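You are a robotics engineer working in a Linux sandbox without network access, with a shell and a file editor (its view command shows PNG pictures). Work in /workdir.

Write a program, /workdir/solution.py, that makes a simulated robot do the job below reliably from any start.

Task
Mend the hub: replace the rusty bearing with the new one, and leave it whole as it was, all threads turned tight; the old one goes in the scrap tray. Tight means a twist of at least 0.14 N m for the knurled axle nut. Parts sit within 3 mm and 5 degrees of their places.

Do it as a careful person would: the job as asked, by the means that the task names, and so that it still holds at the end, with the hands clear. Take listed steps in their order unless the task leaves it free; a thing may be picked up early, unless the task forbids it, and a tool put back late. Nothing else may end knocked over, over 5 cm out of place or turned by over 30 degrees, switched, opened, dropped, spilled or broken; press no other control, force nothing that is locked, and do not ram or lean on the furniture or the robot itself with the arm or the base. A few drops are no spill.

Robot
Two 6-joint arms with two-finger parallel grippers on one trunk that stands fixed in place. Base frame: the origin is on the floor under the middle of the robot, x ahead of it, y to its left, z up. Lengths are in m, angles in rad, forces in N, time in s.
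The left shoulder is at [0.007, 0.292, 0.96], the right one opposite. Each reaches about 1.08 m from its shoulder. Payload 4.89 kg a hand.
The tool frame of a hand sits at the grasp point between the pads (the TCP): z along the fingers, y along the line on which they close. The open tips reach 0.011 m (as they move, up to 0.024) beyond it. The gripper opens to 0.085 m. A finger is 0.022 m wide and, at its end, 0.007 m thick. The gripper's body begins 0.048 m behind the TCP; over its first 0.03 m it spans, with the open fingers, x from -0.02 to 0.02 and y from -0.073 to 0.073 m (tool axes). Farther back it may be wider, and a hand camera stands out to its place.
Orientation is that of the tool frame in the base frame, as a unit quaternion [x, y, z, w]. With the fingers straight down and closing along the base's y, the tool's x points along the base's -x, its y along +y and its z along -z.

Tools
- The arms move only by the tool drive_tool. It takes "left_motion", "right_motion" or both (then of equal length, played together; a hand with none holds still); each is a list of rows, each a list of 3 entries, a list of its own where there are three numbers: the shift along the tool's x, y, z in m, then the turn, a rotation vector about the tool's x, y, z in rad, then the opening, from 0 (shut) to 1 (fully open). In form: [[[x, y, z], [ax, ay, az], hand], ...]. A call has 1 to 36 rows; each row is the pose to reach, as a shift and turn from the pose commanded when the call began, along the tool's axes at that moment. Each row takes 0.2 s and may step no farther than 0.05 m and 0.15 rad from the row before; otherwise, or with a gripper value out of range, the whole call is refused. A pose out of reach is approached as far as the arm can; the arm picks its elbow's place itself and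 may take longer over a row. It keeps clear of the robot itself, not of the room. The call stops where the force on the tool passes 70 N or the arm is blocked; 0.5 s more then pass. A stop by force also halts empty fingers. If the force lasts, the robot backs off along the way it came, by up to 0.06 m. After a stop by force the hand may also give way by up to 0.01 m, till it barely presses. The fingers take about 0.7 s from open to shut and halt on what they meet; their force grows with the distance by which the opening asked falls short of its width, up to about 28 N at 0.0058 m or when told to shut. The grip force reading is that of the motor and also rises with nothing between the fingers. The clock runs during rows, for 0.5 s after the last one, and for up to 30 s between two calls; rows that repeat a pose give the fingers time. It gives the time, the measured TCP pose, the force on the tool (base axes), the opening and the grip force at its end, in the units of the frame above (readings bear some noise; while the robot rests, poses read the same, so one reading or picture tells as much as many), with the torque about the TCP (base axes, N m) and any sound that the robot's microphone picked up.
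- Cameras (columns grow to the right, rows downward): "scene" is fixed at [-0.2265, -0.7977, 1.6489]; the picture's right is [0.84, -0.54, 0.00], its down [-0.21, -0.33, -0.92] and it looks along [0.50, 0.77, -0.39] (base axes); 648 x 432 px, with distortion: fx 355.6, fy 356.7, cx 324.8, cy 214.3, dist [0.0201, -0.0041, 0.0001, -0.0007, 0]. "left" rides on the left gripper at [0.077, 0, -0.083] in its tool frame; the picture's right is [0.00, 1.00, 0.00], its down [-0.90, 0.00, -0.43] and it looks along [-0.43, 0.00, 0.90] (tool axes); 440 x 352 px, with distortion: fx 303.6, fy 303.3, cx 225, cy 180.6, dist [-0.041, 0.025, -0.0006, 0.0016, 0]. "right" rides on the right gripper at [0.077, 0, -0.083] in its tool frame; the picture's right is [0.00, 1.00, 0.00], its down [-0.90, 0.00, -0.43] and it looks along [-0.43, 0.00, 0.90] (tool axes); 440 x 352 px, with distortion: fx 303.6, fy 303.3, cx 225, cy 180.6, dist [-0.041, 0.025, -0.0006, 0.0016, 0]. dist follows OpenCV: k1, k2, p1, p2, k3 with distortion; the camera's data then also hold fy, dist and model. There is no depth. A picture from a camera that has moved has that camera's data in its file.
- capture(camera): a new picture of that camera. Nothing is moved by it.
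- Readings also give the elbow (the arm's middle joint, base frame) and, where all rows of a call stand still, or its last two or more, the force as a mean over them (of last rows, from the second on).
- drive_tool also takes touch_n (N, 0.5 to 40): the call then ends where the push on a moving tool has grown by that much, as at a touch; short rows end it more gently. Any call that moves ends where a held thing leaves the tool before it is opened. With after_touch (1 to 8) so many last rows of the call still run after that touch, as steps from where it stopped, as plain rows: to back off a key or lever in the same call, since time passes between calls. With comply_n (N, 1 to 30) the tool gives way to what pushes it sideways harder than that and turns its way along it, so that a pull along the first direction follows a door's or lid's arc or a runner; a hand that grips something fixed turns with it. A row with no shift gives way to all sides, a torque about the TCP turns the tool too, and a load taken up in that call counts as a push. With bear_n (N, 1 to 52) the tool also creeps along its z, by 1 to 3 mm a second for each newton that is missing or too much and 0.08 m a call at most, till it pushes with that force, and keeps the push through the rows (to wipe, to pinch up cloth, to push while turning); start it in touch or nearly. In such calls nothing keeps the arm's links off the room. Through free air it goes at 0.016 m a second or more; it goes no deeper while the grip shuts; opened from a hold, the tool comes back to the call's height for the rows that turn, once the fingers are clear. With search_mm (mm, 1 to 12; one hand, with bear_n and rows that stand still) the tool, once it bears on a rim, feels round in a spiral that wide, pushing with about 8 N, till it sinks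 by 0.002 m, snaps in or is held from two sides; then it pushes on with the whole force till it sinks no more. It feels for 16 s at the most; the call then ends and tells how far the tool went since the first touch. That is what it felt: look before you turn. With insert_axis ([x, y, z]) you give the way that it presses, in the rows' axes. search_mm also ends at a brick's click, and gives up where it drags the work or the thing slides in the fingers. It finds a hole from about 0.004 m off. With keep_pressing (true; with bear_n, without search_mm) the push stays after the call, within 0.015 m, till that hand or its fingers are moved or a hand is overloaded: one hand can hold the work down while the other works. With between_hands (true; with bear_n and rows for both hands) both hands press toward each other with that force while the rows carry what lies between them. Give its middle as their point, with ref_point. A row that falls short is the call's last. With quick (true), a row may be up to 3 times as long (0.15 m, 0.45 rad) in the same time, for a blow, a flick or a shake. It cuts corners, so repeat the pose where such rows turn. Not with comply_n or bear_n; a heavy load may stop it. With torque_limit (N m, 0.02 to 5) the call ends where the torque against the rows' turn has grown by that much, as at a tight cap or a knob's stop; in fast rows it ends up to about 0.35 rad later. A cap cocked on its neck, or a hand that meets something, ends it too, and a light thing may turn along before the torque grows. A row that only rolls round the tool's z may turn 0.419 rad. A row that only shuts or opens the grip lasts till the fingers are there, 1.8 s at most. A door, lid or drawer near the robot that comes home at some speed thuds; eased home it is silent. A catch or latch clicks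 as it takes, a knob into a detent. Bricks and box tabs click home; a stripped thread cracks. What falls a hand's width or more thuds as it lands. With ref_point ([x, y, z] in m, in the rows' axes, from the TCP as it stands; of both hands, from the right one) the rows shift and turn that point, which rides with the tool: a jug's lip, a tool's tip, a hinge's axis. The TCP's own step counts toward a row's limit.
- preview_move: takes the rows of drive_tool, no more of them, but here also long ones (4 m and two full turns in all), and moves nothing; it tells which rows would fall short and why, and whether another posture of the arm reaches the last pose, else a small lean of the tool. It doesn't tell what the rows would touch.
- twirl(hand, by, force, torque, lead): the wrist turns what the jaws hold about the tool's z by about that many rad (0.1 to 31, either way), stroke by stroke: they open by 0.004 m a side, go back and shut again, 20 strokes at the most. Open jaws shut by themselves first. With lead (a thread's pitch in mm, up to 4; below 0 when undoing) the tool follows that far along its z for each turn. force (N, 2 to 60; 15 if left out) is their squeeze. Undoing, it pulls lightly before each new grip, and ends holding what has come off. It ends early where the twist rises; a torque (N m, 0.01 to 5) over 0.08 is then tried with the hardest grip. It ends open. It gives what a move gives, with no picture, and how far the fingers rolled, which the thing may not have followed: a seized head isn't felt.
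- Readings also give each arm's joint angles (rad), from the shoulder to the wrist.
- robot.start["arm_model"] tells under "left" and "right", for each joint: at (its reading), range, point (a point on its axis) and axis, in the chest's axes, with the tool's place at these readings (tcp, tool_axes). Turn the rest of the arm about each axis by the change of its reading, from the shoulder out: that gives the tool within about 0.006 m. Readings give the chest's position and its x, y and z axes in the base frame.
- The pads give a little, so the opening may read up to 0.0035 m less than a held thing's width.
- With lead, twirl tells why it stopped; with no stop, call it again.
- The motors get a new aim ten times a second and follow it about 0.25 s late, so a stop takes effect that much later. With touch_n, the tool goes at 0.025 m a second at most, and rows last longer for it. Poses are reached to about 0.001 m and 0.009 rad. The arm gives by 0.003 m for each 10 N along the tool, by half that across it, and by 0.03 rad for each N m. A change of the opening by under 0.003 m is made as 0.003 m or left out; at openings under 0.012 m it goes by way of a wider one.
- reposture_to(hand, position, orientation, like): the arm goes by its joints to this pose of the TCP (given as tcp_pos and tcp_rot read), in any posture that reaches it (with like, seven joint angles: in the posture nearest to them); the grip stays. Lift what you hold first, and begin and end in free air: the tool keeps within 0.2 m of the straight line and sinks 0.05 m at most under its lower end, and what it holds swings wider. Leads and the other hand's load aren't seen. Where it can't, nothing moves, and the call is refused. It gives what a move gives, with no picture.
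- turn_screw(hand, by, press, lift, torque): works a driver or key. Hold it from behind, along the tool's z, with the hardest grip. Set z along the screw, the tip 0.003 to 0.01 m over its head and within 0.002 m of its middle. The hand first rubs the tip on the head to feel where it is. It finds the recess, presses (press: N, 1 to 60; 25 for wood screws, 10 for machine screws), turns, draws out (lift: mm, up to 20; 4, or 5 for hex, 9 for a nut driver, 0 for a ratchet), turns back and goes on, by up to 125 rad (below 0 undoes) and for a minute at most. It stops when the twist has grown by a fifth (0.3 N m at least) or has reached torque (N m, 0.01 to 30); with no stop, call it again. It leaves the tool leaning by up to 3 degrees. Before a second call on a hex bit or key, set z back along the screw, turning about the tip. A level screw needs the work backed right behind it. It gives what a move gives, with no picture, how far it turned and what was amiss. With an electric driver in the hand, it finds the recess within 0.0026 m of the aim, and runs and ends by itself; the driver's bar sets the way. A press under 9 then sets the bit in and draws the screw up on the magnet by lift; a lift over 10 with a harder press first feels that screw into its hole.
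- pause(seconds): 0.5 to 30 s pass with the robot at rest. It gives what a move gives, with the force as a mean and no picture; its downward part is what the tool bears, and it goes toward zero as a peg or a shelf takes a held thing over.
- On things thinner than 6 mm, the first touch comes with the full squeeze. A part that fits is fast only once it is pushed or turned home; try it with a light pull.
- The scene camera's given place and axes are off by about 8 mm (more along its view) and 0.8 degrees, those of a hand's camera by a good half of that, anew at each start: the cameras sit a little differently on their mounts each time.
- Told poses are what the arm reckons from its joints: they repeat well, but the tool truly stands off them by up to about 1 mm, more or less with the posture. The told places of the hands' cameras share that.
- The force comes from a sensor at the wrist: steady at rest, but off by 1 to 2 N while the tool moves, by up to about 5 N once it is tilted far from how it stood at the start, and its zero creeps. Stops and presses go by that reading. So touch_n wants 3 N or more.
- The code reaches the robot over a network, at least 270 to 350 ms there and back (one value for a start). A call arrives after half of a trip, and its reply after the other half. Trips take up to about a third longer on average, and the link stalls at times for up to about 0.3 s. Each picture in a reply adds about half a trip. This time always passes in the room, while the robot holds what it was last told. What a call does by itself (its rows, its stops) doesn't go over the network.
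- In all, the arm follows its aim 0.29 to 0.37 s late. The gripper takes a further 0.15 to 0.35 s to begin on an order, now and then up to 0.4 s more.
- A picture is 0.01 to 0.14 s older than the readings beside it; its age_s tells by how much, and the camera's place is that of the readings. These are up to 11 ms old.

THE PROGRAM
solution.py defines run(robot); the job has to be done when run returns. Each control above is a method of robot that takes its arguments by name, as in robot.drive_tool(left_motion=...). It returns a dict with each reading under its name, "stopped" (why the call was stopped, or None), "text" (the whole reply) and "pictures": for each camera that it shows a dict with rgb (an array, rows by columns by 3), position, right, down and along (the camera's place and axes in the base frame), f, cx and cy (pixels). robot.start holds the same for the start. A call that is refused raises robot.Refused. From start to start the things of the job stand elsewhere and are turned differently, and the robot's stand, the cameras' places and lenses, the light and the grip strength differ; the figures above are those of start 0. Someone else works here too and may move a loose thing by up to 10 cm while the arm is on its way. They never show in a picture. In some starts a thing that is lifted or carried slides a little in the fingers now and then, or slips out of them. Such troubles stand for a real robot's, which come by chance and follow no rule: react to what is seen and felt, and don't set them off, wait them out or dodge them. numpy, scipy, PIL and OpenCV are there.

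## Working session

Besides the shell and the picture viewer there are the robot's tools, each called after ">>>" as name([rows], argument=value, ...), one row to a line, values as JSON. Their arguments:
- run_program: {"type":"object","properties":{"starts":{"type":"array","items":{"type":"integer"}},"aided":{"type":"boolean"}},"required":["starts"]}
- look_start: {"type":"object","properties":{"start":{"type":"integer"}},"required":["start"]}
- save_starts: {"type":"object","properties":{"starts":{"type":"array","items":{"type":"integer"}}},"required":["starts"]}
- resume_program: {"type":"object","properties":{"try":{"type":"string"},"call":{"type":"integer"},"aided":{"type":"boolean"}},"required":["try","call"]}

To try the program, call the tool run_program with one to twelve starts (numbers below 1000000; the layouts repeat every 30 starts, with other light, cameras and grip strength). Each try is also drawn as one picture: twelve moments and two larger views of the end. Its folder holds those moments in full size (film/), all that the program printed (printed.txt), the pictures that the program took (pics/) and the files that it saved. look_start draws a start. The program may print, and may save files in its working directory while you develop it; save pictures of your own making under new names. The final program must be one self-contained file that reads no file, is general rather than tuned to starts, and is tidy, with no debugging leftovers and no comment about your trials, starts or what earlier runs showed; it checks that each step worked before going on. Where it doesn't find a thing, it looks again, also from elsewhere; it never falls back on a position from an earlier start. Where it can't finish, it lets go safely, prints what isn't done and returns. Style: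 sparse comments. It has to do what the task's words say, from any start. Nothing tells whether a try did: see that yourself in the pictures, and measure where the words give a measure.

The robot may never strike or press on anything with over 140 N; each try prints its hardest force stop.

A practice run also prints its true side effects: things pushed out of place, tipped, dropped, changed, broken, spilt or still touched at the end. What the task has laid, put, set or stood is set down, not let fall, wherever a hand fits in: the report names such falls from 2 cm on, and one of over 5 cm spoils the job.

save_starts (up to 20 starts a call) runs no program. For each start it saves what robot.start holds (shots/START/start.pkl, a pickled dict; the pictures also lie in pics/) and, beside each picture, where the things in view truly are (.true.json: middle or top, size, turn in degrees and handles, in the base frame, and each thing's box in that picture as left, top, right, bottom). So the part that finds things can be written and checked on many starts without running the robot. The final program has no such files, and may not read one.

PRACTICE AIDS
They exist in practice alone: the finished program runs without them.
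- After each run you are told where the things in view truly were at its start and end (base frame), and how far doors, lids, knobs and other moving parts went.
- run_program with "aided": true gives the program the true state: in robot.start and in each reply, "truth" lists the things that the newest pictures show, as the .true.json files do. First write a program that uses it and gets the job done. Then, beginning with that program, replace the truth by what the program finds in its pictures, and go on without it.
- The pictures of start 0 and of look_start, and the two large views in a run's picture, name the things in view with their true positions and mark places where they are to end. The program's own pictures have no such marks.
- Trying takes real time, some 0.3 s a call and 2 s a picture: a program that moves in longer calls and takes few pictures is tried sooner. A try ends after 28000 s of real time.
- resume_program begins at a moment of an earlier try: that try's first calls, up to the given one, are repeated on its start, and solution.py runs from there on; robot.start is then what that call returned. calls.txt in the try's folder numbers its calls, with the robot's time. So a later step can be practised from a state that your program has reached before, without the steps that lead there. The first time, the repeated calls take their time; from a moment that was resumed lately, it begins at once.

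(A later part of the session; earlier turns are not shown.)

```bash
cd /workdir; for d in runs/020_*; do echo $d; cut -c1-190 $d/drops.txt; done
```

```text
runs/020_start61
  524 dust cover     v 0.20 d 0.024  FAIL the dust cover was not found | last true t 709 [-0.3767  0.2346 -0.8448] tilt 180
  756 axle nut       v 0.03 d 0.096 found moved 0.015 z 0.007 tilt 0.00 G1 | true [-0.0827 -0.0644  0.0062] tilt 0
  821 axle nut       v 0.20 d 0.112 found moved 0.015 z 0.007 tilt 0.00 G1 | true [-0.0997 -0.0724  0.0062] tilt 0
  864 axle nut       v 0.20 d 0.053 found moved 0.020 z 0.007 tilt 0.00 G1 | true [-0.0647 -0.0354  0.0062] tilt 180
 1137 hub shell      v 0.20 d 0.052  FAIL the hub shell was not found | last true t 1190 [-0.2807  0.2526 -0.8218] tilt 90
 1228 new bearing    v 0.20 d 0.070 found moved 0.090 z 0.005 tilt 0.00 G1 | true [-0.0337  0.1206  0.0042] tilt 180
 1304 spacer sleeve  v 0.20 d 0.054  FAIL the spacer sleeve was not found | last true t 1470 [-0.5787 -0.3904 -0.8418] tilt 90
 1551 new bearing    v 0.03 d 0.115 found moved 0.155 z 0.005 tilt 0.00 G1 | true [-0.1007 -0.0974  0.0042] tilt 180
 1600 rusty bearing  v 0.03 d 0.086 found moved 0.016 z 0.005 tilt 0.00 G1 | true [ 0.0203 -0.0704  0.0112] tilt 31
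 1643 new bearing    v 0.03 d 0.059 found moved 0.030 z 0.005 tilt 0.00 G1 | true [-0.0557 -0.0014  0.0112] tilt 151
SKIP new bearing there is no way to grip the new bearing
runs/020_start63
  470 dust cover     v 0.03 d 0.025 found moved 0.225 z -0.004 tilt 1.22 G0 | true [-0.48   -0.1268 -0.8013] tilt 113 FAIL there is no way to grip the dust cover | last true t 470 [-0.4797 -
  883 axle nut       v 0.20 d 0.024 found moved 0.110 z 0.007 tilt 0.00 G1 | true [-0.0927  0.1704  0.0067] tilt 0
  926 axle nut       v 0.20 d 0.037 found moved 0.066 z 0.007 tilt 0.00 G1 | true [-0.0927  0.1704  0.0067] tilt 0
  976 axle nut       v 0.20 d 0.107 found moved 0.014 z 0.007 tilt 0.00 G1 | true [-0.0927  0.1704  0.0067] tilt 0
 1015 axle nut       v 0.03 d 0.026 found moved 0.082 z 0.007 tilt 0.00 G1 | true [-0.0927  0.1704  0.0067] tilt 0
 1061 axle nut       v 0.03 d 0.027  FAIL the axle nut was not found | last true t 470 [-0.0927  0.1704  0.0067] tilt 0
 1371 hub shell      v 0.20 d 0.119 found moved 0.143 z 0.035 tilt 0.00 G1 | true [ 0.0003 -0.0006  0.0817] tilt 0 | restood tilt 0
runs/020_start65
  488 axle nut       v 0.20 d 0.078 found moved 0.044 z 0.007 tilt 0.00 G1 | true [-0.0732 -0.0828  0.0069] tilt 180
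  534 dust cover     v 0.03 d 0.025 found moved 0.058 z 0.005 tilt 0.00 G1 | true [-0.0212  0.0812  0.0059] tilt 0
  581 axle nut       v 0.20 d 0.086 found moved 0.014 z 0.007 tilt 0.00 G1 | true [-0.0712 -0.0288  0.0069] tilt 180
  632 dust cover     v 0.03 d 0.113 found moved 0.002 z 0.005 tilt 0.00 G1 | true [-0.0672 -0.0888  0.0059] tilt 0
  678 axle nut       v 0.03 d 0.114 found moved 0.099 z 0.007 tilt 0.00 G1 | true [0.0688 0.0972 0.0069] tilt 0
  738 dust cover     v 0.03 d 0.072 found moved 0.036 z 0.005 tilt 0.00 G1 | true [-0.0962 -0.0218  0.0059] tilt 0
  783 axle nut       v 0.03 d 0.036 found moved 0.287 z 0.007 tilt 0.00 G1 | true [-4.5392  0.9432 -0.8301] tilt 90 | restood tilt 90
  924 dust cover     v 0.03 d 0.088 found moved 0.011 z 0.005 tilt 0.00 G1 | true [-0.0782 -0.0548  0.0059] tilt 0
  982 dust cover     v 0.20 d 0.117 found moved 0.009 z 0.005 tilt 0.00 G1 | true [-0.1092 -0.0638  0.0059] tilt 0
 1185 hub shell      v 0.20 d 0.101  FAIL the hub shell was not found | last true t 1237 [-0.6182 -0.1558 -0.8211] tilt 90
 1272 new bearing    v 0.03 d 0.041  FAIL the new bearing was not found | last true t 1355 [-0.5082 -0.1058 -0.8451] tilt 0
 1390 spacer sleeve  v 0.03 d 0.064 found moved 0.002 z 0.025 tilt 0.00 G1 | true [-0.0562  0.0312  0.0249] tilt 0
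 1435 rusty bearing  v 0.03 d 0.024 found moved 0.007 z 0.041 tilt 0.13 G0 | true [ 0.0058 -0.0298  0.0419] tilt 13 | restood tilt 0
 1536 spacer sleeve  v 0.20 d 0.071 found moved 0.035 z 0.009 tilt 1.49 G0 | true [-0.0672 -0.0658  0.0089] tilt 90 | restood tilt 176
 1636 rusty bearing  v 0.20 d 0.068 found moved 0.031 z 0.005 tilt 0.00 G1 | true [ 0.0158 -0.0968  0.0049] tilt 0
 1682 spacer sleeve  v 0.03 d 0.048 found moved 0.046 z 0.012 tilt 1.49 G0 | true [-0.0862  0.0122  0.0089] tilt 90 | restood tilt 180
 1785 rusty bearing  v 0.03 d 0.035 found moved 0.103 z 0.005 tilt 0.00 G1 | true [0.0998 0.0072 0.0139] tilt 138
 1831 spacer sleeve  v 0.03 d 0.077 found moved 0.001 z 0.025 tilt 0.00 G1 | true [-0.0672  0.0402  0.0249] tilt 180
SKIP rusty bearing there is no way to grip the rusty bearing
 1884 spacer sleeve  v 0.03 d 0.058 found moved 0.109 z 0.007 tilt 1.55 G0 | true [-0.1562  0.0582  0.0089] tilt 90 | restood tilt 172
 2031 spacer sleeve  v 0.03 d 0.073 found moved 0.118 z 0.010 tilt 1.41 G0 | true [-0.0816  0.1527  0.0089] tilt 90 | restood tilt 0
 2140 spacer sleeve  v 0.03 d 0.058 found moved 0.096 z 0.025 tilt 0.00 G1 | true [-0.1286 -0.0053  0.0089] tilt 90
runs/020_start70
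  523 axle nut       v 0.20 d 0.036  FAIL the axle nut was not found | last true t 649 [-0.718  -0.3604 -0.843 ] tilt 180
  687 dust cover     v 0.20 d 0.053 found moved 0.022 z 0.005 tilt 0.00 G1 | true [-0.067  -0.0184  0.006 ] tilt 0
 1050 hub shell      v 0.20 d 0.077  FAIL the hub shell was not found | last true t 1109 [-1.279  -0.1584 -0.821 ] tilt 90
 1148 new bearing    v 0.03 d 0.111 found moved 0.020 z 0.005 tilt 0.00 G1 | true [-0.084  -0.0994  0.005 ] tilt 180
 1190 rusty bearing  v 0.20 d 0.044 found moved 0.140 z 0.005 tilt 0.00 G1 | true [-0.027  -0.1774  0.005 ] tilt 0
 1241 spacer sleeve  v 0.03 d 0.120 found moved 0.004 z 0.025 tilt 0.00 G1 | true [-0.1     0.0596  0.025 ] tilt 0
 1282 new bearing    v 0.03 d 0.096 found moved 0.030 z 0.005 tilt 0.00 G1 | true [0.     0.0006 0.162 ] tilt 180
 1325 rusty bearing  v 0.20 d 0.020 found moved 0.067 z 0.005 tilt 0.00 G1 | true [-0.027  -0.1774  0.005 ] tilt 0
 1371 spacer sleeve  v 0.20 d 0.054 found moved 0.040 z 0.025 tilt 0.00 G1 | true [-0.1     0.0596  0.025 ] tilt 0
 1418 new bearing    v 0.20 d 0.026  FAIL the new bearing was not found | last true t 1278 [0.     0.0006 0.162 ] tilt 180
 1571 rusty bearing  v 0.20 d 0.105 found moved 0.034 z 0.005 tilt 0.00 G1 | true [-0.027  -0.1774  0.005 ] tilt 0
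 1643 rusty bearing  v 0.03 d 0.041 found moved 0.065 z 0.005 tilt 0.00 G1 | true [-0.027  -0.1774  0.005 ] tilt 0
 1743 spacer sleeve  v 0.03 d 0.037 found moved 0.086 z 0.010 tilt 1.50 G0 | true [-0.1     0.0596  0.025 ] tilt 0 | restood tilt 0
 1843 rusty bearing  v 0.20 d 0.042 found moved 0.096 z 0.005 tilt 0.00 G1 | true [-0.027  -0.1774  0.005 ] tilt 0
 1890 spacer sleeve  v 0.03 d 0.099 found moved 0.132 z 0.008 tilt 1.50 G0 | true [-0.1     0.0596  0.025 ] tilt 0 | restood tilt 0
 1986 rusty bearing  v 0.03 d 0.100 found moved 0.071 z 0.005 tilt 0.00 G1 | true [-0.027  -0.1774  0.005 ] tilt 0
runs/020_start76
  512 axle nut       v 0.20 d 0.064 found moved 0.064 z 0.150 tilt 0.00 G0 | true [-0.0831 -0.097   0.0146] tilt 90 | restood tilt 90
SKIP axle nut there is no way to grip the axle nut
  688 dust cover     v 0.20 d 0.083 found moved 0.011 z 0.005 tilt 0.00 G1 | true [-0.0831 -0.044   0.0056] tilt 0
  725 dust cover     v 0.03 d 0.038 found moved 0.289 z 0.015 tilt 1.33 G0 | true [-0.9341 -0.493  -0.8444] tilt 0 | restood tilt 0
SKIP dust cover there is no way to grip the dust cover
 1395 hub shell      v 0.20 d 0.087 found moved 0.156 z 0.030 tilt 1.57 G0 | true [-0.1521  0.091   0.0286] tilt 90 | restood tilt 0
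 1584 spacer sleeve  v 0.20 d 0.086 found moved 0.006 z 0.025 tilt 0.00 G1 | true [-0.0726  0.0351  0.0246] tilt 0
 1625 new bearing    v 0.03 d 0.076 found moved 0.014 z 0.005 tilt 0.00 G1 | true [-0.0175  0.0704  0.0156] tilt 90
 1756 rusty bearing  v 0.03 d 0.085 found moved 0.019 z 0.005 tilt 0.00 G1 | true [ 0.0225 -0.0666  0.0126] tilt 37
 1803 hub shell      v 0.20 d 0.045  FAIL the hub shell was not found | last true t 1862 [-1.0425 -0.8706 -0.8214] tilt 90
SKIP rusty bearing there is no way to grip the rusty bearing
 1921 spacer sleeve  v 0.20 d 0.074 found moved 0.040 z 0.008 tilt 1.49 G0 | true [-0.0065  0.1014  0.0086] tilt 90 | restood tilt 171
SKIP new bearing there is no way to grip the new bearing
 2292 spacer sleeve  v 0.20 d 0.049 found moved 0.077 z 0.016 tilt 1.25 G0 | true [0.061  0.0344 0.0156] tilt 72 FAIL there is no way to grip the spacer sleeve | last true t 2323 [0.061  0.0
runs/020_start81
  481 axle nut       v 0.20 d 0.084 found moved 0.103 z 0.007 tilt 0.00 G1 | true [-0.525   0.0569 -0.7974] tilt 0
SKIP axle nut the axle nut was not found
  872 dust cover     v 0.03 d 0.120 found moved 0.001 z 0.005 tilt 0.00 G1 | true [-0.103  -0.0611  0.0056] tilt 0
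  916 dust cover     v 0.03 d 0.083 found moved 0.100 z 0.005 tilt 0.00 G1 | true [-0.113   0.0499  0.0056] tilt 0
  962 dust cover     v 0.20 d 0.103 found moved 0.023 z 0.005 tilt 0.00 G1 | true [-0.11   -0.0611  0.0056] tilt 0
 1001 dust cover     v 0.03 d 0.049 found moved 0.109 z 0.022 tilt 1.57 G0 | true [-0.051   0.0829  0.0186] tilt 90 | restood tilt 0
 1215 dust cover     v 0.03 d 0.034 found moved 0.058 z 0.005 tilt 0.00 G1 | true [ 0.0002 -0.0003  0.1616] tilt 180
 1260 dust cover     v 0.20 d 0.043 found moved 0.101 z 0.005 tilt 0.00 G1 | true [-0.1368  0.0097  0.0056] tilt 0
```

```bash
cd /workdir && ls && wc -l src/* dev/* && cat build.sh && cat src/a_model.py
```

```text
build.sh
dev
pics
runs
shots
solution.py
src
start0
   198 src/a_model.py
   191 src/b_vision.py
   179 src/c_hand.py
   611 src/d_job.py
   119 dev/aided1.py
    63 dev/dims.py
    44 dev/drops.py
    10 dev/ed.py
    24 dev/explore1.py
    34 dev/explore2.py
    31 dev/explore3.py
    40 dev/explore4.py
    52 dev/explore5.py
    27 dev/explore6.py
    29 dev/explore7.py
    33 dev/explore8.py
    27 dev/explore9.py
     3 dev/lg.sh
    55 dev/lib.py
    11 dev/mont.py
    14 dev/off1.py
     1 dev/quiet.py
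    29 dev/replay.py
    19 dev/shots.py
    89 dev/trace.py
    34 dev/vis.py
  1967 total
#!/bin/sh
# ./build.sh            final program;  ./build.sh dev/trace.py [dev/x.py]  with development wrappers
cd /workdir && cat src/a_model.py src/b_vision.py src/c_hand.py src/d_job.py "$@" > solution.py && python3 -m py_compile solution.py && rm -rf __pycache__
"""Replace the rusty bearing of a hub that stands in an axle vise.

Things are found by fitting their outlines to the hand cameras' pictures. Every step begins
with a fresh look, so a part that has been moved or has slipped is taken from where it lies.
"""
from dataclasses import dataclass, replace
from itertools import product

import cv2
import numpy as np
from scipy.optimize import least_squares
from scipy.spatial.transform import Rotation

X, Y, Z = np.eye(3)
FLAT = np.array([1.0, 1.0, 0.0])


class Mishap(Exception):
    """A step went wrong, and may be tried again after a new look."""


class Failure(Exception):
    """The job cannot go on."""


def spin(vector):
    return cv2.Rodrigues(np.asarray(vector, float))[0]


def rotvec(matrix):
    return Rotation.from_matrix(matrix).as_rotvec()


def unit(v):
    return v / np.maximum(np.linalg.norm(v, axis=-1, keepdims=True), 1e-12)


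def apart(a, b):
    return np.linalg.norm((a - b) * FLAT, axis=-1)


def circle(n):
    a = np.arange(n) * 2 * np.pi / n
    return np.stack([np.cos(a), np.sin(a), 0 * a], -1)


# ---------------------------------------------------------------- shapes

@dataclass(frozen=True)
class Shape:
    """Cylinders (radius, z0, z1) and boxes (x0, x1, y0, y1, z0, z1) that make one thing."""
    name: str
    colour: str
    cylinders: tuple = ()
    boxes: tuple = ()
    seat: float = 0.0    # height of its foot on the axle, over the vise's foot
    width: float = 0.0   # between the fingers
    depth: float = 0.0   # of the finger tips under its top

    @property
    def height(self):
        return max(solid[-1] for solid in self.cylinders + self.boxes)

    @property
    def radius(self):
        return max([c[0] for c in self.cylinders] + [np.hypot(b[1], b[3]) for b in self.boxes])


def box(x, y, z0, z1):
    return (-x / 2, x / 2, -y / 2, y / 2, z0, z1)


NUT = Shape('axle nut', 'steel', ((0.0141, 0.0015, 0.014),), seat=0.129, width=0.029, depth=0.012)
COVER = Shape('dust cover', 'black', ((0.0185, 0.0015, 0.011),), seat=0.117, width=0.037, depth=0.009)
SHELL = Shape('hub shell', 'red', ((0.021, 0, 0.01), (0.0287, 0.01, 0.012), (0.018, 0.012, 0.058),
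                                   (0.0287, 0.058, 0.06), (0.021, 0.06, 0.07)),
              seat=0.047, width=0.042, depth=0.008)
SPACER = Shape('spacer sleeve', 'yellow', ((0.0094, 0.001, 0.05),), seat=0.056, width=0.019, depth=0.023)
RUSTY = Shape('rusty bearing', 'brown', ((0.0157, 0.001, 0.0104),), seat=0.046, width=0.032, depth=0.0098)
NEW = replace(RUSTY, name='new bearing', colour='seal')
VISE = Shape('axle vise', 'blue', boxes=(box(0.09, 0.12, 0, 0.01), box(0.058, 0.09, 0.01, 0.034)))
AXLE = Shape('axle', 'steel', ((0.01, 0.038, 0.046), (0.0058, 0.046, 0.145)), (box(0.036, 0.052, 0.036, 0.038),))
TRAY = Shape('scrap tray', 'yellow', boxes=(box(0.085, 0.1, 0, 0.022),))
TRAY_WALLS = Shape('scrap tray', 'yellow', boxes=(
    (-0.0425, -0.0395, -0.05, 0.05, 0, 0.022), (0.0395, 0.0425, -0.05, 0.05, 0, 0.022),
    (-0.0425, 0.0425, -0.05, -0.047, 0, 0.022), (-0.0425, 0.0425, 0.047, 0.05, 0, 0.022)))
LEAFLET = Shape('leaflet', 'white', boxes=((0, 0.01, -0.42, 0, 0, 0.32),))
LEAFLET_LEAN = 0.63
TRAY_FLOOR = 0.004
SEAL_RADII = (0.0083, 0.0136)
NUT_BORE = 0.0065
PITCH_MM = 1.75


def tip_reach(opening):
    return np.interp(opening, (0, 0.032, 0.047, 0.085), (0.0236, 0.0232, 0.021, 0.011))


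def gripper(opening):
    """Fingers and palm in the tool frame; the first four boxes are the fingers' ends."""
    y, tip = opening / 2, tip_reach(opening)
    side = [(-0.011, 0.011, y, y + 0.0075, tip - 0.04, tip),
            (-0.008, 0.008, y + 0.007, y + 0.0145, tip - 0.04, tip - 0.006),
            (-0.019, 0.019, y, y + 0.028, -0.05, tip - 0.04),
            (-0.014, 0.014, y, 0.062 + 0.13 * opening, -0.07, tip - 0.054)]
    both = [b for x0, x1, y0, y1, z0, z1 in side for b in ((x0, x1, y0, y1, z0, z1), (x0, x1, -y1, -y0, z0, z1))]
    return Shape('gripper', 'black', boxes=(*both, box(0.04, 0.1, -0.08, -0.048)))


@dataclass(eq=False)
class Body:
    shape: Shape
    foot: np.ndarray
    rot: np.ndarray
    grounded: bool = False   # lies on the top

    @property
    def middle(self):
        return self.foot + self.rot[:, 2] * self.shape.height / 2

    @property
    def tilt(self):
        return np.arccos(np.clip(self.rot[2, 2], -1, 1))

    def distance(self, points):
        """Signed distance of points from the surface."""
        x, y, z = np.moveaxis((points - self.foot) @ self.rot, -1, 0)
        r = np.hypot(x, y)
        gaps = [(r - radius, np.maximum(z0 - z, z - z1)) for radius, z0, z1 in self.shape.cylinders]
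        gaps += [(np.maximum(x0 - x, x - x1), np.maximum(y0 - y, y - y1), np.maximum(z0 - z, z - z1))
                 for x0, x1, y0, y1, z0, z1 in self.shape.boxes]
        return np.min([np.linalg.norm(np.maximum(g, 0), axis=0) + np.minimum(np.max(g, axis=0), 0)
                       for g in gaps], axis=0)

    def hit(self, eye, points):
        """How far along the rays from the eye to the points the body begins, 1 being at the point."""
        o = (eye - self.foot) @ self.rot
        d = (points - eye) @ self.rot + 1e-12
        spans = []
        for radius, z0, z1 in self.shape.cylinders:
            a, b = (d[..., :2] ** 2).sum(-1), d[..., :2] @ o[:2]
            root = b * b - a * (o[:2] @ o[:2] - radius ** 2)
            half = np.sign(root) * np.sqrt(np.abs(root))
            ends = (z0 - o[2]) / d[..., 2], (z1 - o[2]) / d[..., 2]
            spans.append((np.maximum((-b - half) / a, np.minimum(*ends)),
                          np.minimum((-b + half) / a, np.maximum(*ends))))
        for solid in self.shape.boxes:
            ends = (np.array(solid[::2]) - o) / d, (np.array(solid[1::2]) - o) / d
            spans.append((np.minimum(*ends).max(-1), np.maximum(*ends).min(-1)))
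        return np.min([np.where((near < far) & (far > 0), near, np.inf) for near, far in spans], axis=0)

    def outline(self, eye):
        """Points of the outline as seen from the eye, and the way outward at each."""
        o = (eye - self.foot) @ self.rot
        points, along = [], []
        for radius, z0, z1 in self.shape.cylinders:
            ring = circle(int(radius * 3500) + 12)
            for z in (z0, z1):
                points.append(ring * radius + Z * z)
                along.append(np.cross(Z, ring))
            graze = np.arccos(radius / max(radius, np.hypot(o[0], o[1])))
            zs = np.arange(z0 + 0.001, z1, 0.002)
            for a in np.arctan2(o[1], o[0]) + np.array([graze, -graze]):
                points.append(spin(Z * a)[:, 0] * radius + np.outer(zs, Z))
                along.append(np.tile(Z, (len(zs), 1)))
        for solid in self.shape.boxes:
            limits = np.reshape(solid, (3, 2))
            for k in range(3):
                steps = np.arange(limits[k, 0] + 0.006, limits[k, 1] - 0.005, 0.003)
                grid = np.meshgrid(*[steps if i == k else limits[i] for i in range(3)])
                points.append(np.stack(grid, -1).reshape(-1, 3))
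                along.append(np.tile(np.eye(3)[k], (len(points[-1]), 1)))
        points = np.vstack(points) @ self.rot.T + self.foot
        side = unit(np.cross(np.vstack(along) @ self.rot.T, points - eye))
        ahead, behind = (np.isfinite(self.hit(eye, points + s * side)) for s in (5e-5, -5e-5))
        keep = ahead != behind
        return points[keep], (side * np.where(ahead, -1, 1)[:, None])[keep]

    def rims(self, eye):
        """The visible edges as (points, ways outward, colour within); the last tells the body best.

        Steel looks much like the top, so the new bearing is told by its seal, and a nut that lies
        on the top by the dark that shows through its bore."""
        if not (self.shape == NEW or self.shape == NUT and self.grounded):
            return [(*self.outline(eye), self.shape.colour)]
        o = (eye - self.foot) @ self.rot
        near, far = (self.shape.height, 0) if o[2] > 0 else (0, self.shape.height)
        ring = np.vstack([circle(48)] * 2)
        if self.shape == NEW:
            points = ring * np.repeat(SEAL_RADII, 48)[:, None] + Z * near
            outward, keep, colour = ring * np.repeat([-1, 1], 48)[:, None], slice(None), 'seal'
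        else:
            points = ring * NUT_BORE + np.outer(np.repeat([near, far], 48), Z)
            through = o + (points - o) * ((np.repeat([far, near], 48) - o[2]) / (points[:, 2] - o[2]))[:, None]
            outward, keep, colour = ring, apart(through, 0) < NUT_BORE, 'dark'
        side = unit(np.cross(np.cross(Z, ring), points - o))
        side *= np.sign((side * outward).sum(1))[:, None]
        return [(*self.outline(eye), 'steel'), (points[keep] @ self.rot.T + self.foot, side[keep] @ self.rot.T, colour)]
```

```bash
cd /workdir && cat src/b_vision.py
```

```text
# ---------------------------------------------------------------- vision

CAMERA_AT = np.array([0.077, 0.0, -0.083])
CAMERA_AXES = np.array([[0, 1, 0], [-0.9028, 0, -0.43], [-0.43, 0, 0.9028]]).T


class View:
    """A hand camera's picture. `mount` is the camera's shift and turn off its nominal place."""

    def __init__(self, picture, tcp, opening, mount):
        self.told = np.stack([picture[k] for k in ('right', 'down', 'along')], -1)
        tool = self.told @ CAMERA_AXES.T
        self.told_eye = tcp + tool @ CAMERA_AT
        self.fingers = Body(gripper(opening), tcp, tool)
        self.mount = mount
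        self.focal = np.array([picture['f'], picture.get('fy', picture['f'])])
        self.centre = np.array([picture['cx'], picture['cy']])
        self.lens = np.asarray(picture.get('dist', np.zeros(5)), float)
        self.rgb = balanced(picture['rgb'])

    @property
    def eye(self):
        return self.told_eye + self.told @ self.mount[:3]

    @property
    def axes(self):
        return self.told @ spin(self.mount[3:])

    def project(self, points):
        c = (points - self.eye) @ self.axes
        x, y = np.moveaxis(np.clip(c[..., :2] / np.maximum(c[..., 2:], 1e-3), -1.2, 1.2), -1, 0)
        k1, k2, p1, p2, k3 = self.lens
        r2 = x * x + y * y
        gain = 1 + r2 * (k1 + r2 * (k2 + r2 * k3))
        bent = (x * gain + 2 * p1 * x * y + p2 * (r2 + 2 * x * x), y * gain + p1 * (r2 + 2 * y * y) + 2 * p2 * x * y)
        return np.stack(bent, -1) * self.focal + self.centre

    def on_plane(self, pixels, z):
        flat = cv2.undistortPoints(((pixels - self.centre) / self.focal)[:, None], np.eye(3), self.lens)[:, 0]
        rays = np.column_stack([flat, np.ones(len(flat))]) @ self.axes.T
        return self.eye + rays * (z - self.eye[2]) / np.minimum(rays[:, 2:], -0.05)

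    def shows(self, points, bodies=()):
        """Which points are in the picture and hidden by neither the fingers nor the bodies."""
        pixels = self.project(points)
        seen = np.all((pixels > 3) & (pixels < np.array(self.rgb.shape[1::-1]) - 4), -1)
        for body in (self.fingers, *bodies):
            seen &= body.hit(self.eye, points) > 0.995
        return seen

    def across(self, points, outward, others, steps):
        """For the visible edge points: the points, their pixels and normals, and the colours along these."""
        seen = self.shows(points + 0.001 * outward, others) & self.shows(points - 0.001 * outward, others)
        points, outward = points[seen], outward[seen]
        pixels = self.project(points)
        normals = unit(self.project(points + 1e-4 * outward) - pixels)
        lines = pixels[:, None] + np.reshape(steps, (-1, 1)) * normals[:, None]
        aside = normals[:, None, ::-1] * [1, -1]
        return points, pixels, normals, sum(sample(self.rgb, lines + k * aside) for k in (-1, 0, 1)) / 3

    def blobs(self, colour, z, hiding, area):
        """Middles, at height z, of the patches of a colour whose areas there lie in that range."""
        mask = cv2.morphologyEx((likeness(self.rgb, colour) > 0.5).astype(np.uint8), cv2.MORPH_OPEN, np.ones((2, 2)))
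        pixels = np.argwhere(mask)[:, ::-1]
        if not len(pixels):
            return []
        points = self.on_plane(pixels.astype(float), z)
        mask[mask > 0] = self.shows(points, hiding)
        count, labels = cv2.connectedComponents(cv2.dilate(mask, np.ones((3, 3))))
        labels = (labels * mask)[pixels[:, 1], pixels[:, 0]]
        rays = points - self.eye
        areas = (rays @ self.axes[:, 2]) ** 3 / np.abs(rays[:, 2]) / self.focal.prod()
        return [points[labels == k].mean(0) for k in range(1, count) if area[0] < areas[labels == k].sum() < area[1]]

    def plain(self, grid):
        """Which cells of a grid on the top show a bare, even surface."""
        rgb = sample(self.rgb, self.project(grid))
        level = rgb.mean(-1)
        slope = np.hypot(*np.gradient(cv2.GaussianBlur(np.log(level), (0, 0), 0.8)))
        tint = np.ptp(cv2.GaussianBlur(rgb, (0, 0), 1), axis=-1) / level
        return self.shows(grid) & (slope < 0.035) & (tint < 0.2) & (level > 0.42)


def balanced(rgb):
    """The picture scaled so that its bright, dull-coloured parts are a neutral 1."""
    rgb = cv2.GaussianBlur(rgb.astype(np.float32), (0, 0), 0.7) + 1
    pixels = rgb[::4, ::4].reshape(-1, 3)
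    light = pixels.min(1)
    return rgb / np.median(pixels[light >= np.percentile(light, 60)], axis=0)


def likeness(rgb, colour):
    """About 1 for that colour and 0 for others."""
    r, g, b = np.moveaxis(rgb, -1, 0)
    level = (r + g + b) / 3 + 0.08
    dull = 2 - np.ptp(rgb, axis=-1) / level / 0.2
    value = {'red': (r - 1.6 * np.maximum(g, b)) / level / 0.45,
             'brown': np.minimum.reduce([r - 1.04 * g, 2.4 * g - r, 1.6 * b - g]) / level / 0.12,
             'yellow': (np.minimum(r, 1.4 * g) - 1.3 * b) / level / 0.4,
             'blue': (b - 1.15 * r) / level / 0.3,
             'seal': (b - 1.42 * np.maximum(r, g)) / level / 0.16,
             'black': np.minimum((0.55 - level) / 0.15, dull),
             'dark': (0.42 - level) / 0.15,
             'steel': np.minimum((level - 0.3) / 0.1, dull)}[colour]
    return np.clip(value, 0, 1)


def sample(image, pixels):
    if not pixels.size:
        return np.zeros((*pixels.shape[:2], 3))
    pixels = pixels.astype(np.float32)
    return cv2.remap(image, pixels[..., 0], pixels[..., 1], cv2.INTER_LINEAR, borderMode=cv2.BORDER_REPLICATE)


def edges(view, body, others, reach):
    """Match the body's rims to the picture, by colour from afar and by contrast from near.

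    Yields points, normals, the pixels found and their weights."""
    steps = np.arange(-reach - 1, reach + 1.01, 0.25)
    for points, outward, colour in body.rims(view.eye):
        if colour == 'steel' and reach > 5:
            continue
        points, pixels, normals, colours = view.across(points, outward, others, steps)
        if colour == 'steel' or reach < 3:
            change = np.linalg.norm(colours[:, :-8] - colours[:, 8:], axis=-1) / 0.15
        else:
            like = likeness(colours, colour)
            change = np.maximum(like[:, :-8] - like[:, 8:], 0) / 0.3
        best = np.argmax(change * np.exp(-0.5 * (steps[4:-4] / reach) ** 2), 1)
        off = steps[4:-4][best]
        weights = np.minimum(change[np.arange(len(best)), best], 1) * (np.abs(off) < reach)
        yield points, normals, pixels + off[:, None] * normals, weights


def fit(views, bodies, others, shift, turn=0.0, camera=False, frame=np.eye(3), reaches=(12, 7, 4, 2, 2)):
    """Move the bodies as one till their rims match the views; return the share that matches.

    `shift` and `turn` are the spreads along and about the frame's axes, 0 where fixed.
    With `camera`, the camera's place on its mount is fitted too."""
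    spread = np.concatenate([np.broadcast_to(s, 3) for s in (shift, turn, 0.005 * camera, 0.01 * camera)])
    free = spread > 0
    pivot, mount = bodies[0].middle, views[0].mount
    start, first = [(body.foot, body.rot) for body in bodies], mount.copy()

    def place(x):
        change = np.zeros(12)
        change[free] = x * spread[free]
        mount[:] = first + change[6:]
        rot = spin(frame @ change[3:6])
        for body, (foot, was) in zip(bodies, start):
            body.foot, body.rot = pivot + frame @ change[:3] + rot @ (foot - pivot), rot @ was

    def misses():
        return np.concatenate([((view.project(local @ body.rot.T + body.foot) - found) * normals).sum(1)
                               for view, body, local, normals, found in matches])

    def residuals(x):
        place(x)
        miss = misses()
        return np.append(weights * miss / (1 + (miss / (0.3 * reach)) ** 2) ** 0.25, x)

    x, share = np.zeros(free.sum()), 0.0
    for reach in reaches:
        matches, weights = [], np.zeros(0)
        for view, body in product(views, bodies):
            rest = [b for b in (*bodies, *others) if b is not body]
            for points, normals, found, weight in edges(view, body, rest, reach):
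                matches.append((view, body, (points - body.foot) @ body.rot, normals, found))
                weights = np.append(weights, weight)
        share = 0.0
        if len(weights) >= 20:
            x = least_squares(residuals, x, max_nfev=12).x
            place(x)
            share = np.mean(weights * (np.abs(misses()) < 1))
    return share


def colour_match(views, body, others):
    """How well the body's colour shows within its rim and not beyond it, up to 1."""
    scores = []
    for view in views:
        points, outward, colour = body.rims(view.eye)[-1]
        like = likeness(view.across(points, outward, others, (-1.7, 2.2))[3], colour)
        scores += list(like[:, 0] - like[:, 1] * (colour != 'steel'))
    match = np.sum(scores) / max(len(scores), 20)
    if body.shape == NUT:
        face = body.foot + (circle(24) * 0.0105 + Z * NUT.height) @ body.rot.T
        match *= np.mean([likeness(sample(view.rgb, view.project(face)[None]), 'steel') for view in views])
    return match
```

```bash
cd /workdir && cat src/c_hand.py
```

```text
# ---------------------------------------------------------------- arms

DOWN = np.diag([-1.0, 1.0, -1.0])
FULL_OPENING = 0.085
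CREEP = 0.0012   # m a row, where a touch is expected
# Camera, its bracket and the gripper's base as balls (x, y, z, radius) in the tool frame.
WRIST_BALLS = np.array([(0.08, 0, -0.092, 0.028), (0.045, 0, -0.11, 0.025), (0, 0, -0.11, 0.042)])
LINK_RADIUS = 0.06


def pointing(yaw, pitch=0.0):
    """Tool axes with the fingers down and leaning toward the heading; the camera is behind."""
    return spin(Z * yaw) @ spin(-Y * pitch) @ DOWN


def filled(boxes):
    grids = [np.meshgrid(*[np.linspace(a, b, int((b - a) / 0.008) + 2) for a, b in np.reshape(solid, (3, 2))])
             for solid in boxes]
    return np.vstack([np.stack(grid, -1).reshape(-1, 3) for grid in grids])


class Hand:
    """One arm. Its rows count from the pose last commanded, so that is kept in `aim` and `aim_rot`."""

    def __init__(self, robot, side):
        self.robot, self.side = robot, side
        model = {key: np.array(value) for key, value in robot.start['arm_model'][side].items()}
        chest, chest_axes = np.array(robot.start['chest position']), np.array(robot.start['chest axes'])
        self.home, self.limits = model['at'], model['range']
        self.pivots, self.hinges = chest + model['point'] @ chest_axes, model['axis'] @ chest_axes
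        self.home_tcp, self.home_rot = chest + model['tcp'] @ chest_axes, (model['tool_axes'] @ chest_axes).T
        self.roll_sign = np.sign(self.hinges[-1] @ self.home_rot[:, 2])
        self.rest_at = self.pivots[0] * [0, 1.2, 1] + [0.38, 0, 0.24]
        self.mount, self.calibrated = np.zeros(6), False
        self.load = None   # the held body, in the tool frame
        self.read(robot.start)
        self.aim, self.aim_rot, self.opening = self.tcp, self.rot, FULL_OPENING
        self.clear_z = self.tcp[2] - 0.03   # over this, nothing is in the way

    def read(self, reply):
        self.tcp, quaternion, self.force, self.torque, self.width, self.joints = (
            np.array(reply[f'{self.side}_{key}'])
            for key in ('tcp_pos', 'tcp_rot', 'ft_force', 'ft_torque', 'gripper_width', 'joint angles'))
        self.rot = Rotation.from_quat(quaternion).as_matrix()

    def held(self):
        return Body(self.load.shape, self.tcp + self.rot @ self.load.foot, self.rot @ self.load.rot)

    def look(self):
        picture = self.robot.capture(camera=self.side)['pictures'][self.side]
        return View(picture, self.tcp, self.width, self.mount)

    def solve(self, tcp, rot):
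        """Joint angles and the joints' places for a pose, or None if it is out of reach."""
        joints = self.home.copy()
        roll = self.home_rot.T @ rot
        joints[-1] += self.roll_sign * np.arctan2(roll[1, 0] - roll[0, 1], roll[0, 0] + roll[1, 1])
        for _ in range(30):
            turn, shift, pivots, hinges = np.eye(3), np.zeros(3), np.zeros((7, 3)), np.zeros((7, 3))
            for k, angle in enumerate(joints - self.home):
                pivots[k], hinges[k] = turn @ self.pivots[k] + shift, turn @ self.hinges[k]
                step = spin(hinges[k] * angle)
                turn, shift = step @ turn, step @ (shift - pivots[k]) + pivots[k]
            at = turn @ self.home_tcp + shift
            error = np.append(tcp - at, 0.3 * rotvec(rot @ (turn @ self.home_rot).T))
            if np.linalg.norm(error) < 0.001:
                joints[-1] = (joints[-1] + np.pi) % (2 * np.pi) - np.pi
                room = np.minimum(joints - self.limits[:, 0], self.limits[:, 1] - joints)
                return (joints, pivots) if np.all(room[self.limits[:, 1] > 0] > 0.25) else None
            rates = np.vstack([np.cross(hinges, at - pivots).T, 0.3 * hinges.T])
            change = rates.T @ np.linalg.solve(rates @ rates.T + 1e-4 * np.eye(6), error)
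            joints += change * min(1, 0.4 / np.abs(change).max())
        return None

    def clearances(self, tcp, rot, opening, bodies, top):
        """Least gaps of the fingers and of the rest of the arm, coming down to a pose from above."""
        solved = self.solve(tcp, rot)
        if solved is None or self.solve(tcp * FLAT + Z * max(self.crossing(rot), tcp[2]), rot) is None:
            return -1, -1
        boxes = gripper(opening).boxes
        fingers, palm = (filled(part) @ rot.T + tcp for part in (boxes[:4], boxes[4:]))
        links = np.vstack([np.linspace(a, b, 7) for a, b in zip(solved[1][3:], solved[1][4:])])
        rest = np.vstack([palm, WRIST_BALLS[:, :3] @ rot.T + tcp, links])
        radii = np.concatenate([np.zeros(len(palm)), WRIST_BALLS[:, 3], np.full(len(links), LINK_RADIUS)])
        lifts = Z * np.array([0, 0.015, 0.04, 0.08])[:, None, None]
        return (min(fingers[:, 2].min() - top + 0.002, *(b.distance(fingers + lifts).min() for b in bodies)),
                min((rest[:, 2] - radii).min() - top, *((b.distance(rest + lifts) - radii).min() for b in bodies)))

    def crossing(self, rot):
        """The height of the TCP at which the hand and its load pass over everything."""
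        hang = 0.026
        if self.load:
            ends = self.load.foot + np.outer((0, self.load.shape.height), self.load.rot[:, 2])
            for r in (rot, self.aim_rot):
                rim = self.load.shape.radius * np.linalg.norm((r @ self.load.rot)[:2, 2])
                hang = max(hang, rim - (ends @ r.T)[:, 2].min())
        return self.clear_z + hang

    def row(self, tcp, rot, share=1.0):
        shift, turn = self.aim_rot.T @ (tcp - self.aim), rotvec(self.aim_rot.T @ rot)
        return [(shift * share).tolist(), (turn * share).tolist(), min(1.0, float(self.opening) / FULL_OPENING)]

    def drive(self, rows, **options):
        reply = self.robot.drive_tool(**{f'{self.side}_motion': rows}, **options)
        self.read(reply)
        self.aim, self.aim_rot = self.tcp, self.rot
        stop = reply['stopped'] or ''
        if self.load and self.opening == 0 and ('left the tool' in stop or self.width < self.load.shape.width - 0.005):
            raise Mishap(f'the {self.load.shape.name} slipped')
        return stop

    def move(self, tcp=None, rot=None, opening=None, step=0.04, hold=0, **options):
        """Move straight to a pose; return whether a touch that was asked for ended the move."""
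        tcp, rot = self.aim if tcp is None else tcp, self.aim_rot if rot is None else rot
        self.opening = self.opening if opening is None else opening
        shift, turn, _ = self.row(tcp, rot)
        count = int(max(np.linalg.norm(shift) / step, np.linalg.norm(turn) / 0.13)) + 1
        if count + hold > 36:
            part = self.aim + (tcp - self.aim) * 30 / count, self.aim_rot @ spin(np.array(turn) * 30 / count)
            return self.move(*part, step=step, **options) or self.move(tcp, rot, step=step, hold=hold, **options)
        start, way = self.aim, tcp - self.aim
        stop = self.drive([self.row(tcp, rot, min(k / count, 1)) for k in range(1, count + hold + 1)], **options)
        if 'as much as was asked' in stop:
            self.aim, self.aim_rot = start + unit(way) * (unit(way) @ (self.tcp - start)), rot
            return True
        miss, length = np.linalg.norm([self.tcp - tcp, way], axis=1)
        if stop or miss > 0.003 + 0.02 * length + 0.0003 * np.linalg.norm(self.force):
            raise Mishap(stop or 'the arm fell short')
        self.aim_rot = rot
        if miss > 0.002 and length > 0.08:
            return self.move(tcp, step=step, **options)
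        self.aim = tcp
        return False

    def trim(self, tcp):
        """Move to a place close by, and work off what the joints' friction leaves."""
        rot = self.aim_rot
        point = self.load.foot if self.load else Z * 0.02
        self.move(tcp)
        for _ in range(4):
            error = tcp + rot @ point - (self.tcp + self.rot @ point)
            if apart(error, 0) < 0.0004:
                break
            self.move(self.aim + 0.7 * error)

    def go(self, tcp, rot, opening=None):
        """Rise clear, cross over and come down to a pose."""
        height = self.crossing(rot)
        if self.aim[2] < height - 0.002:
            self.move(self.aim * FLAT + Z * height, step=0.02)
        solved = self.solve(tcp, rot)
        roll = (solved[0][-1] - self.joints[-1]) * self.roll_sign if solved else 0
        if abs(roll) > 2.2:
            self.move(rot=self.aim_rot @ spin(Z * roll / 2))
        self.move(tcp * FLAT + Z * max(height, tcp[2]), rot, opening)
        if tcp[2] < height and self.move(tcp, step=0.005, touch_n=7):
            raise Mishap('something is in the way')

    def reaches(self, tcp, rot):
        rows = [self.row(tcp * FLAT + Z * max(self.crossing(rot), tcp[2]), rot), self.row(tcp, rot)]
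        text = self.robot.preview_move(**{f'{self.side}_motion': rows})['text']
        return 'fall short' not in text

    def search(self):
        """Press the load down and feel round till it sinks onto the axle."""
        still = [self.row(self.aim, self.aim_rot)] * 3
        self.drive(still, bear_n=8, search_mm=5, insert_axis=(-self.aim_rot[2]).tolist())

    def twirl(self, **options):
        reply = self.robot.twirl(hand=self.side, **options)
        self.read(reply)
        self.aim, self.aim_rot = self.tcp, self.rot
        self.opening = 0 if self.width < NUT.width + 0.002 else self.width
        return reply['text']

    def rest(self):
        self.go(self.rest_at, DOWN, FULL_OPENING)
```

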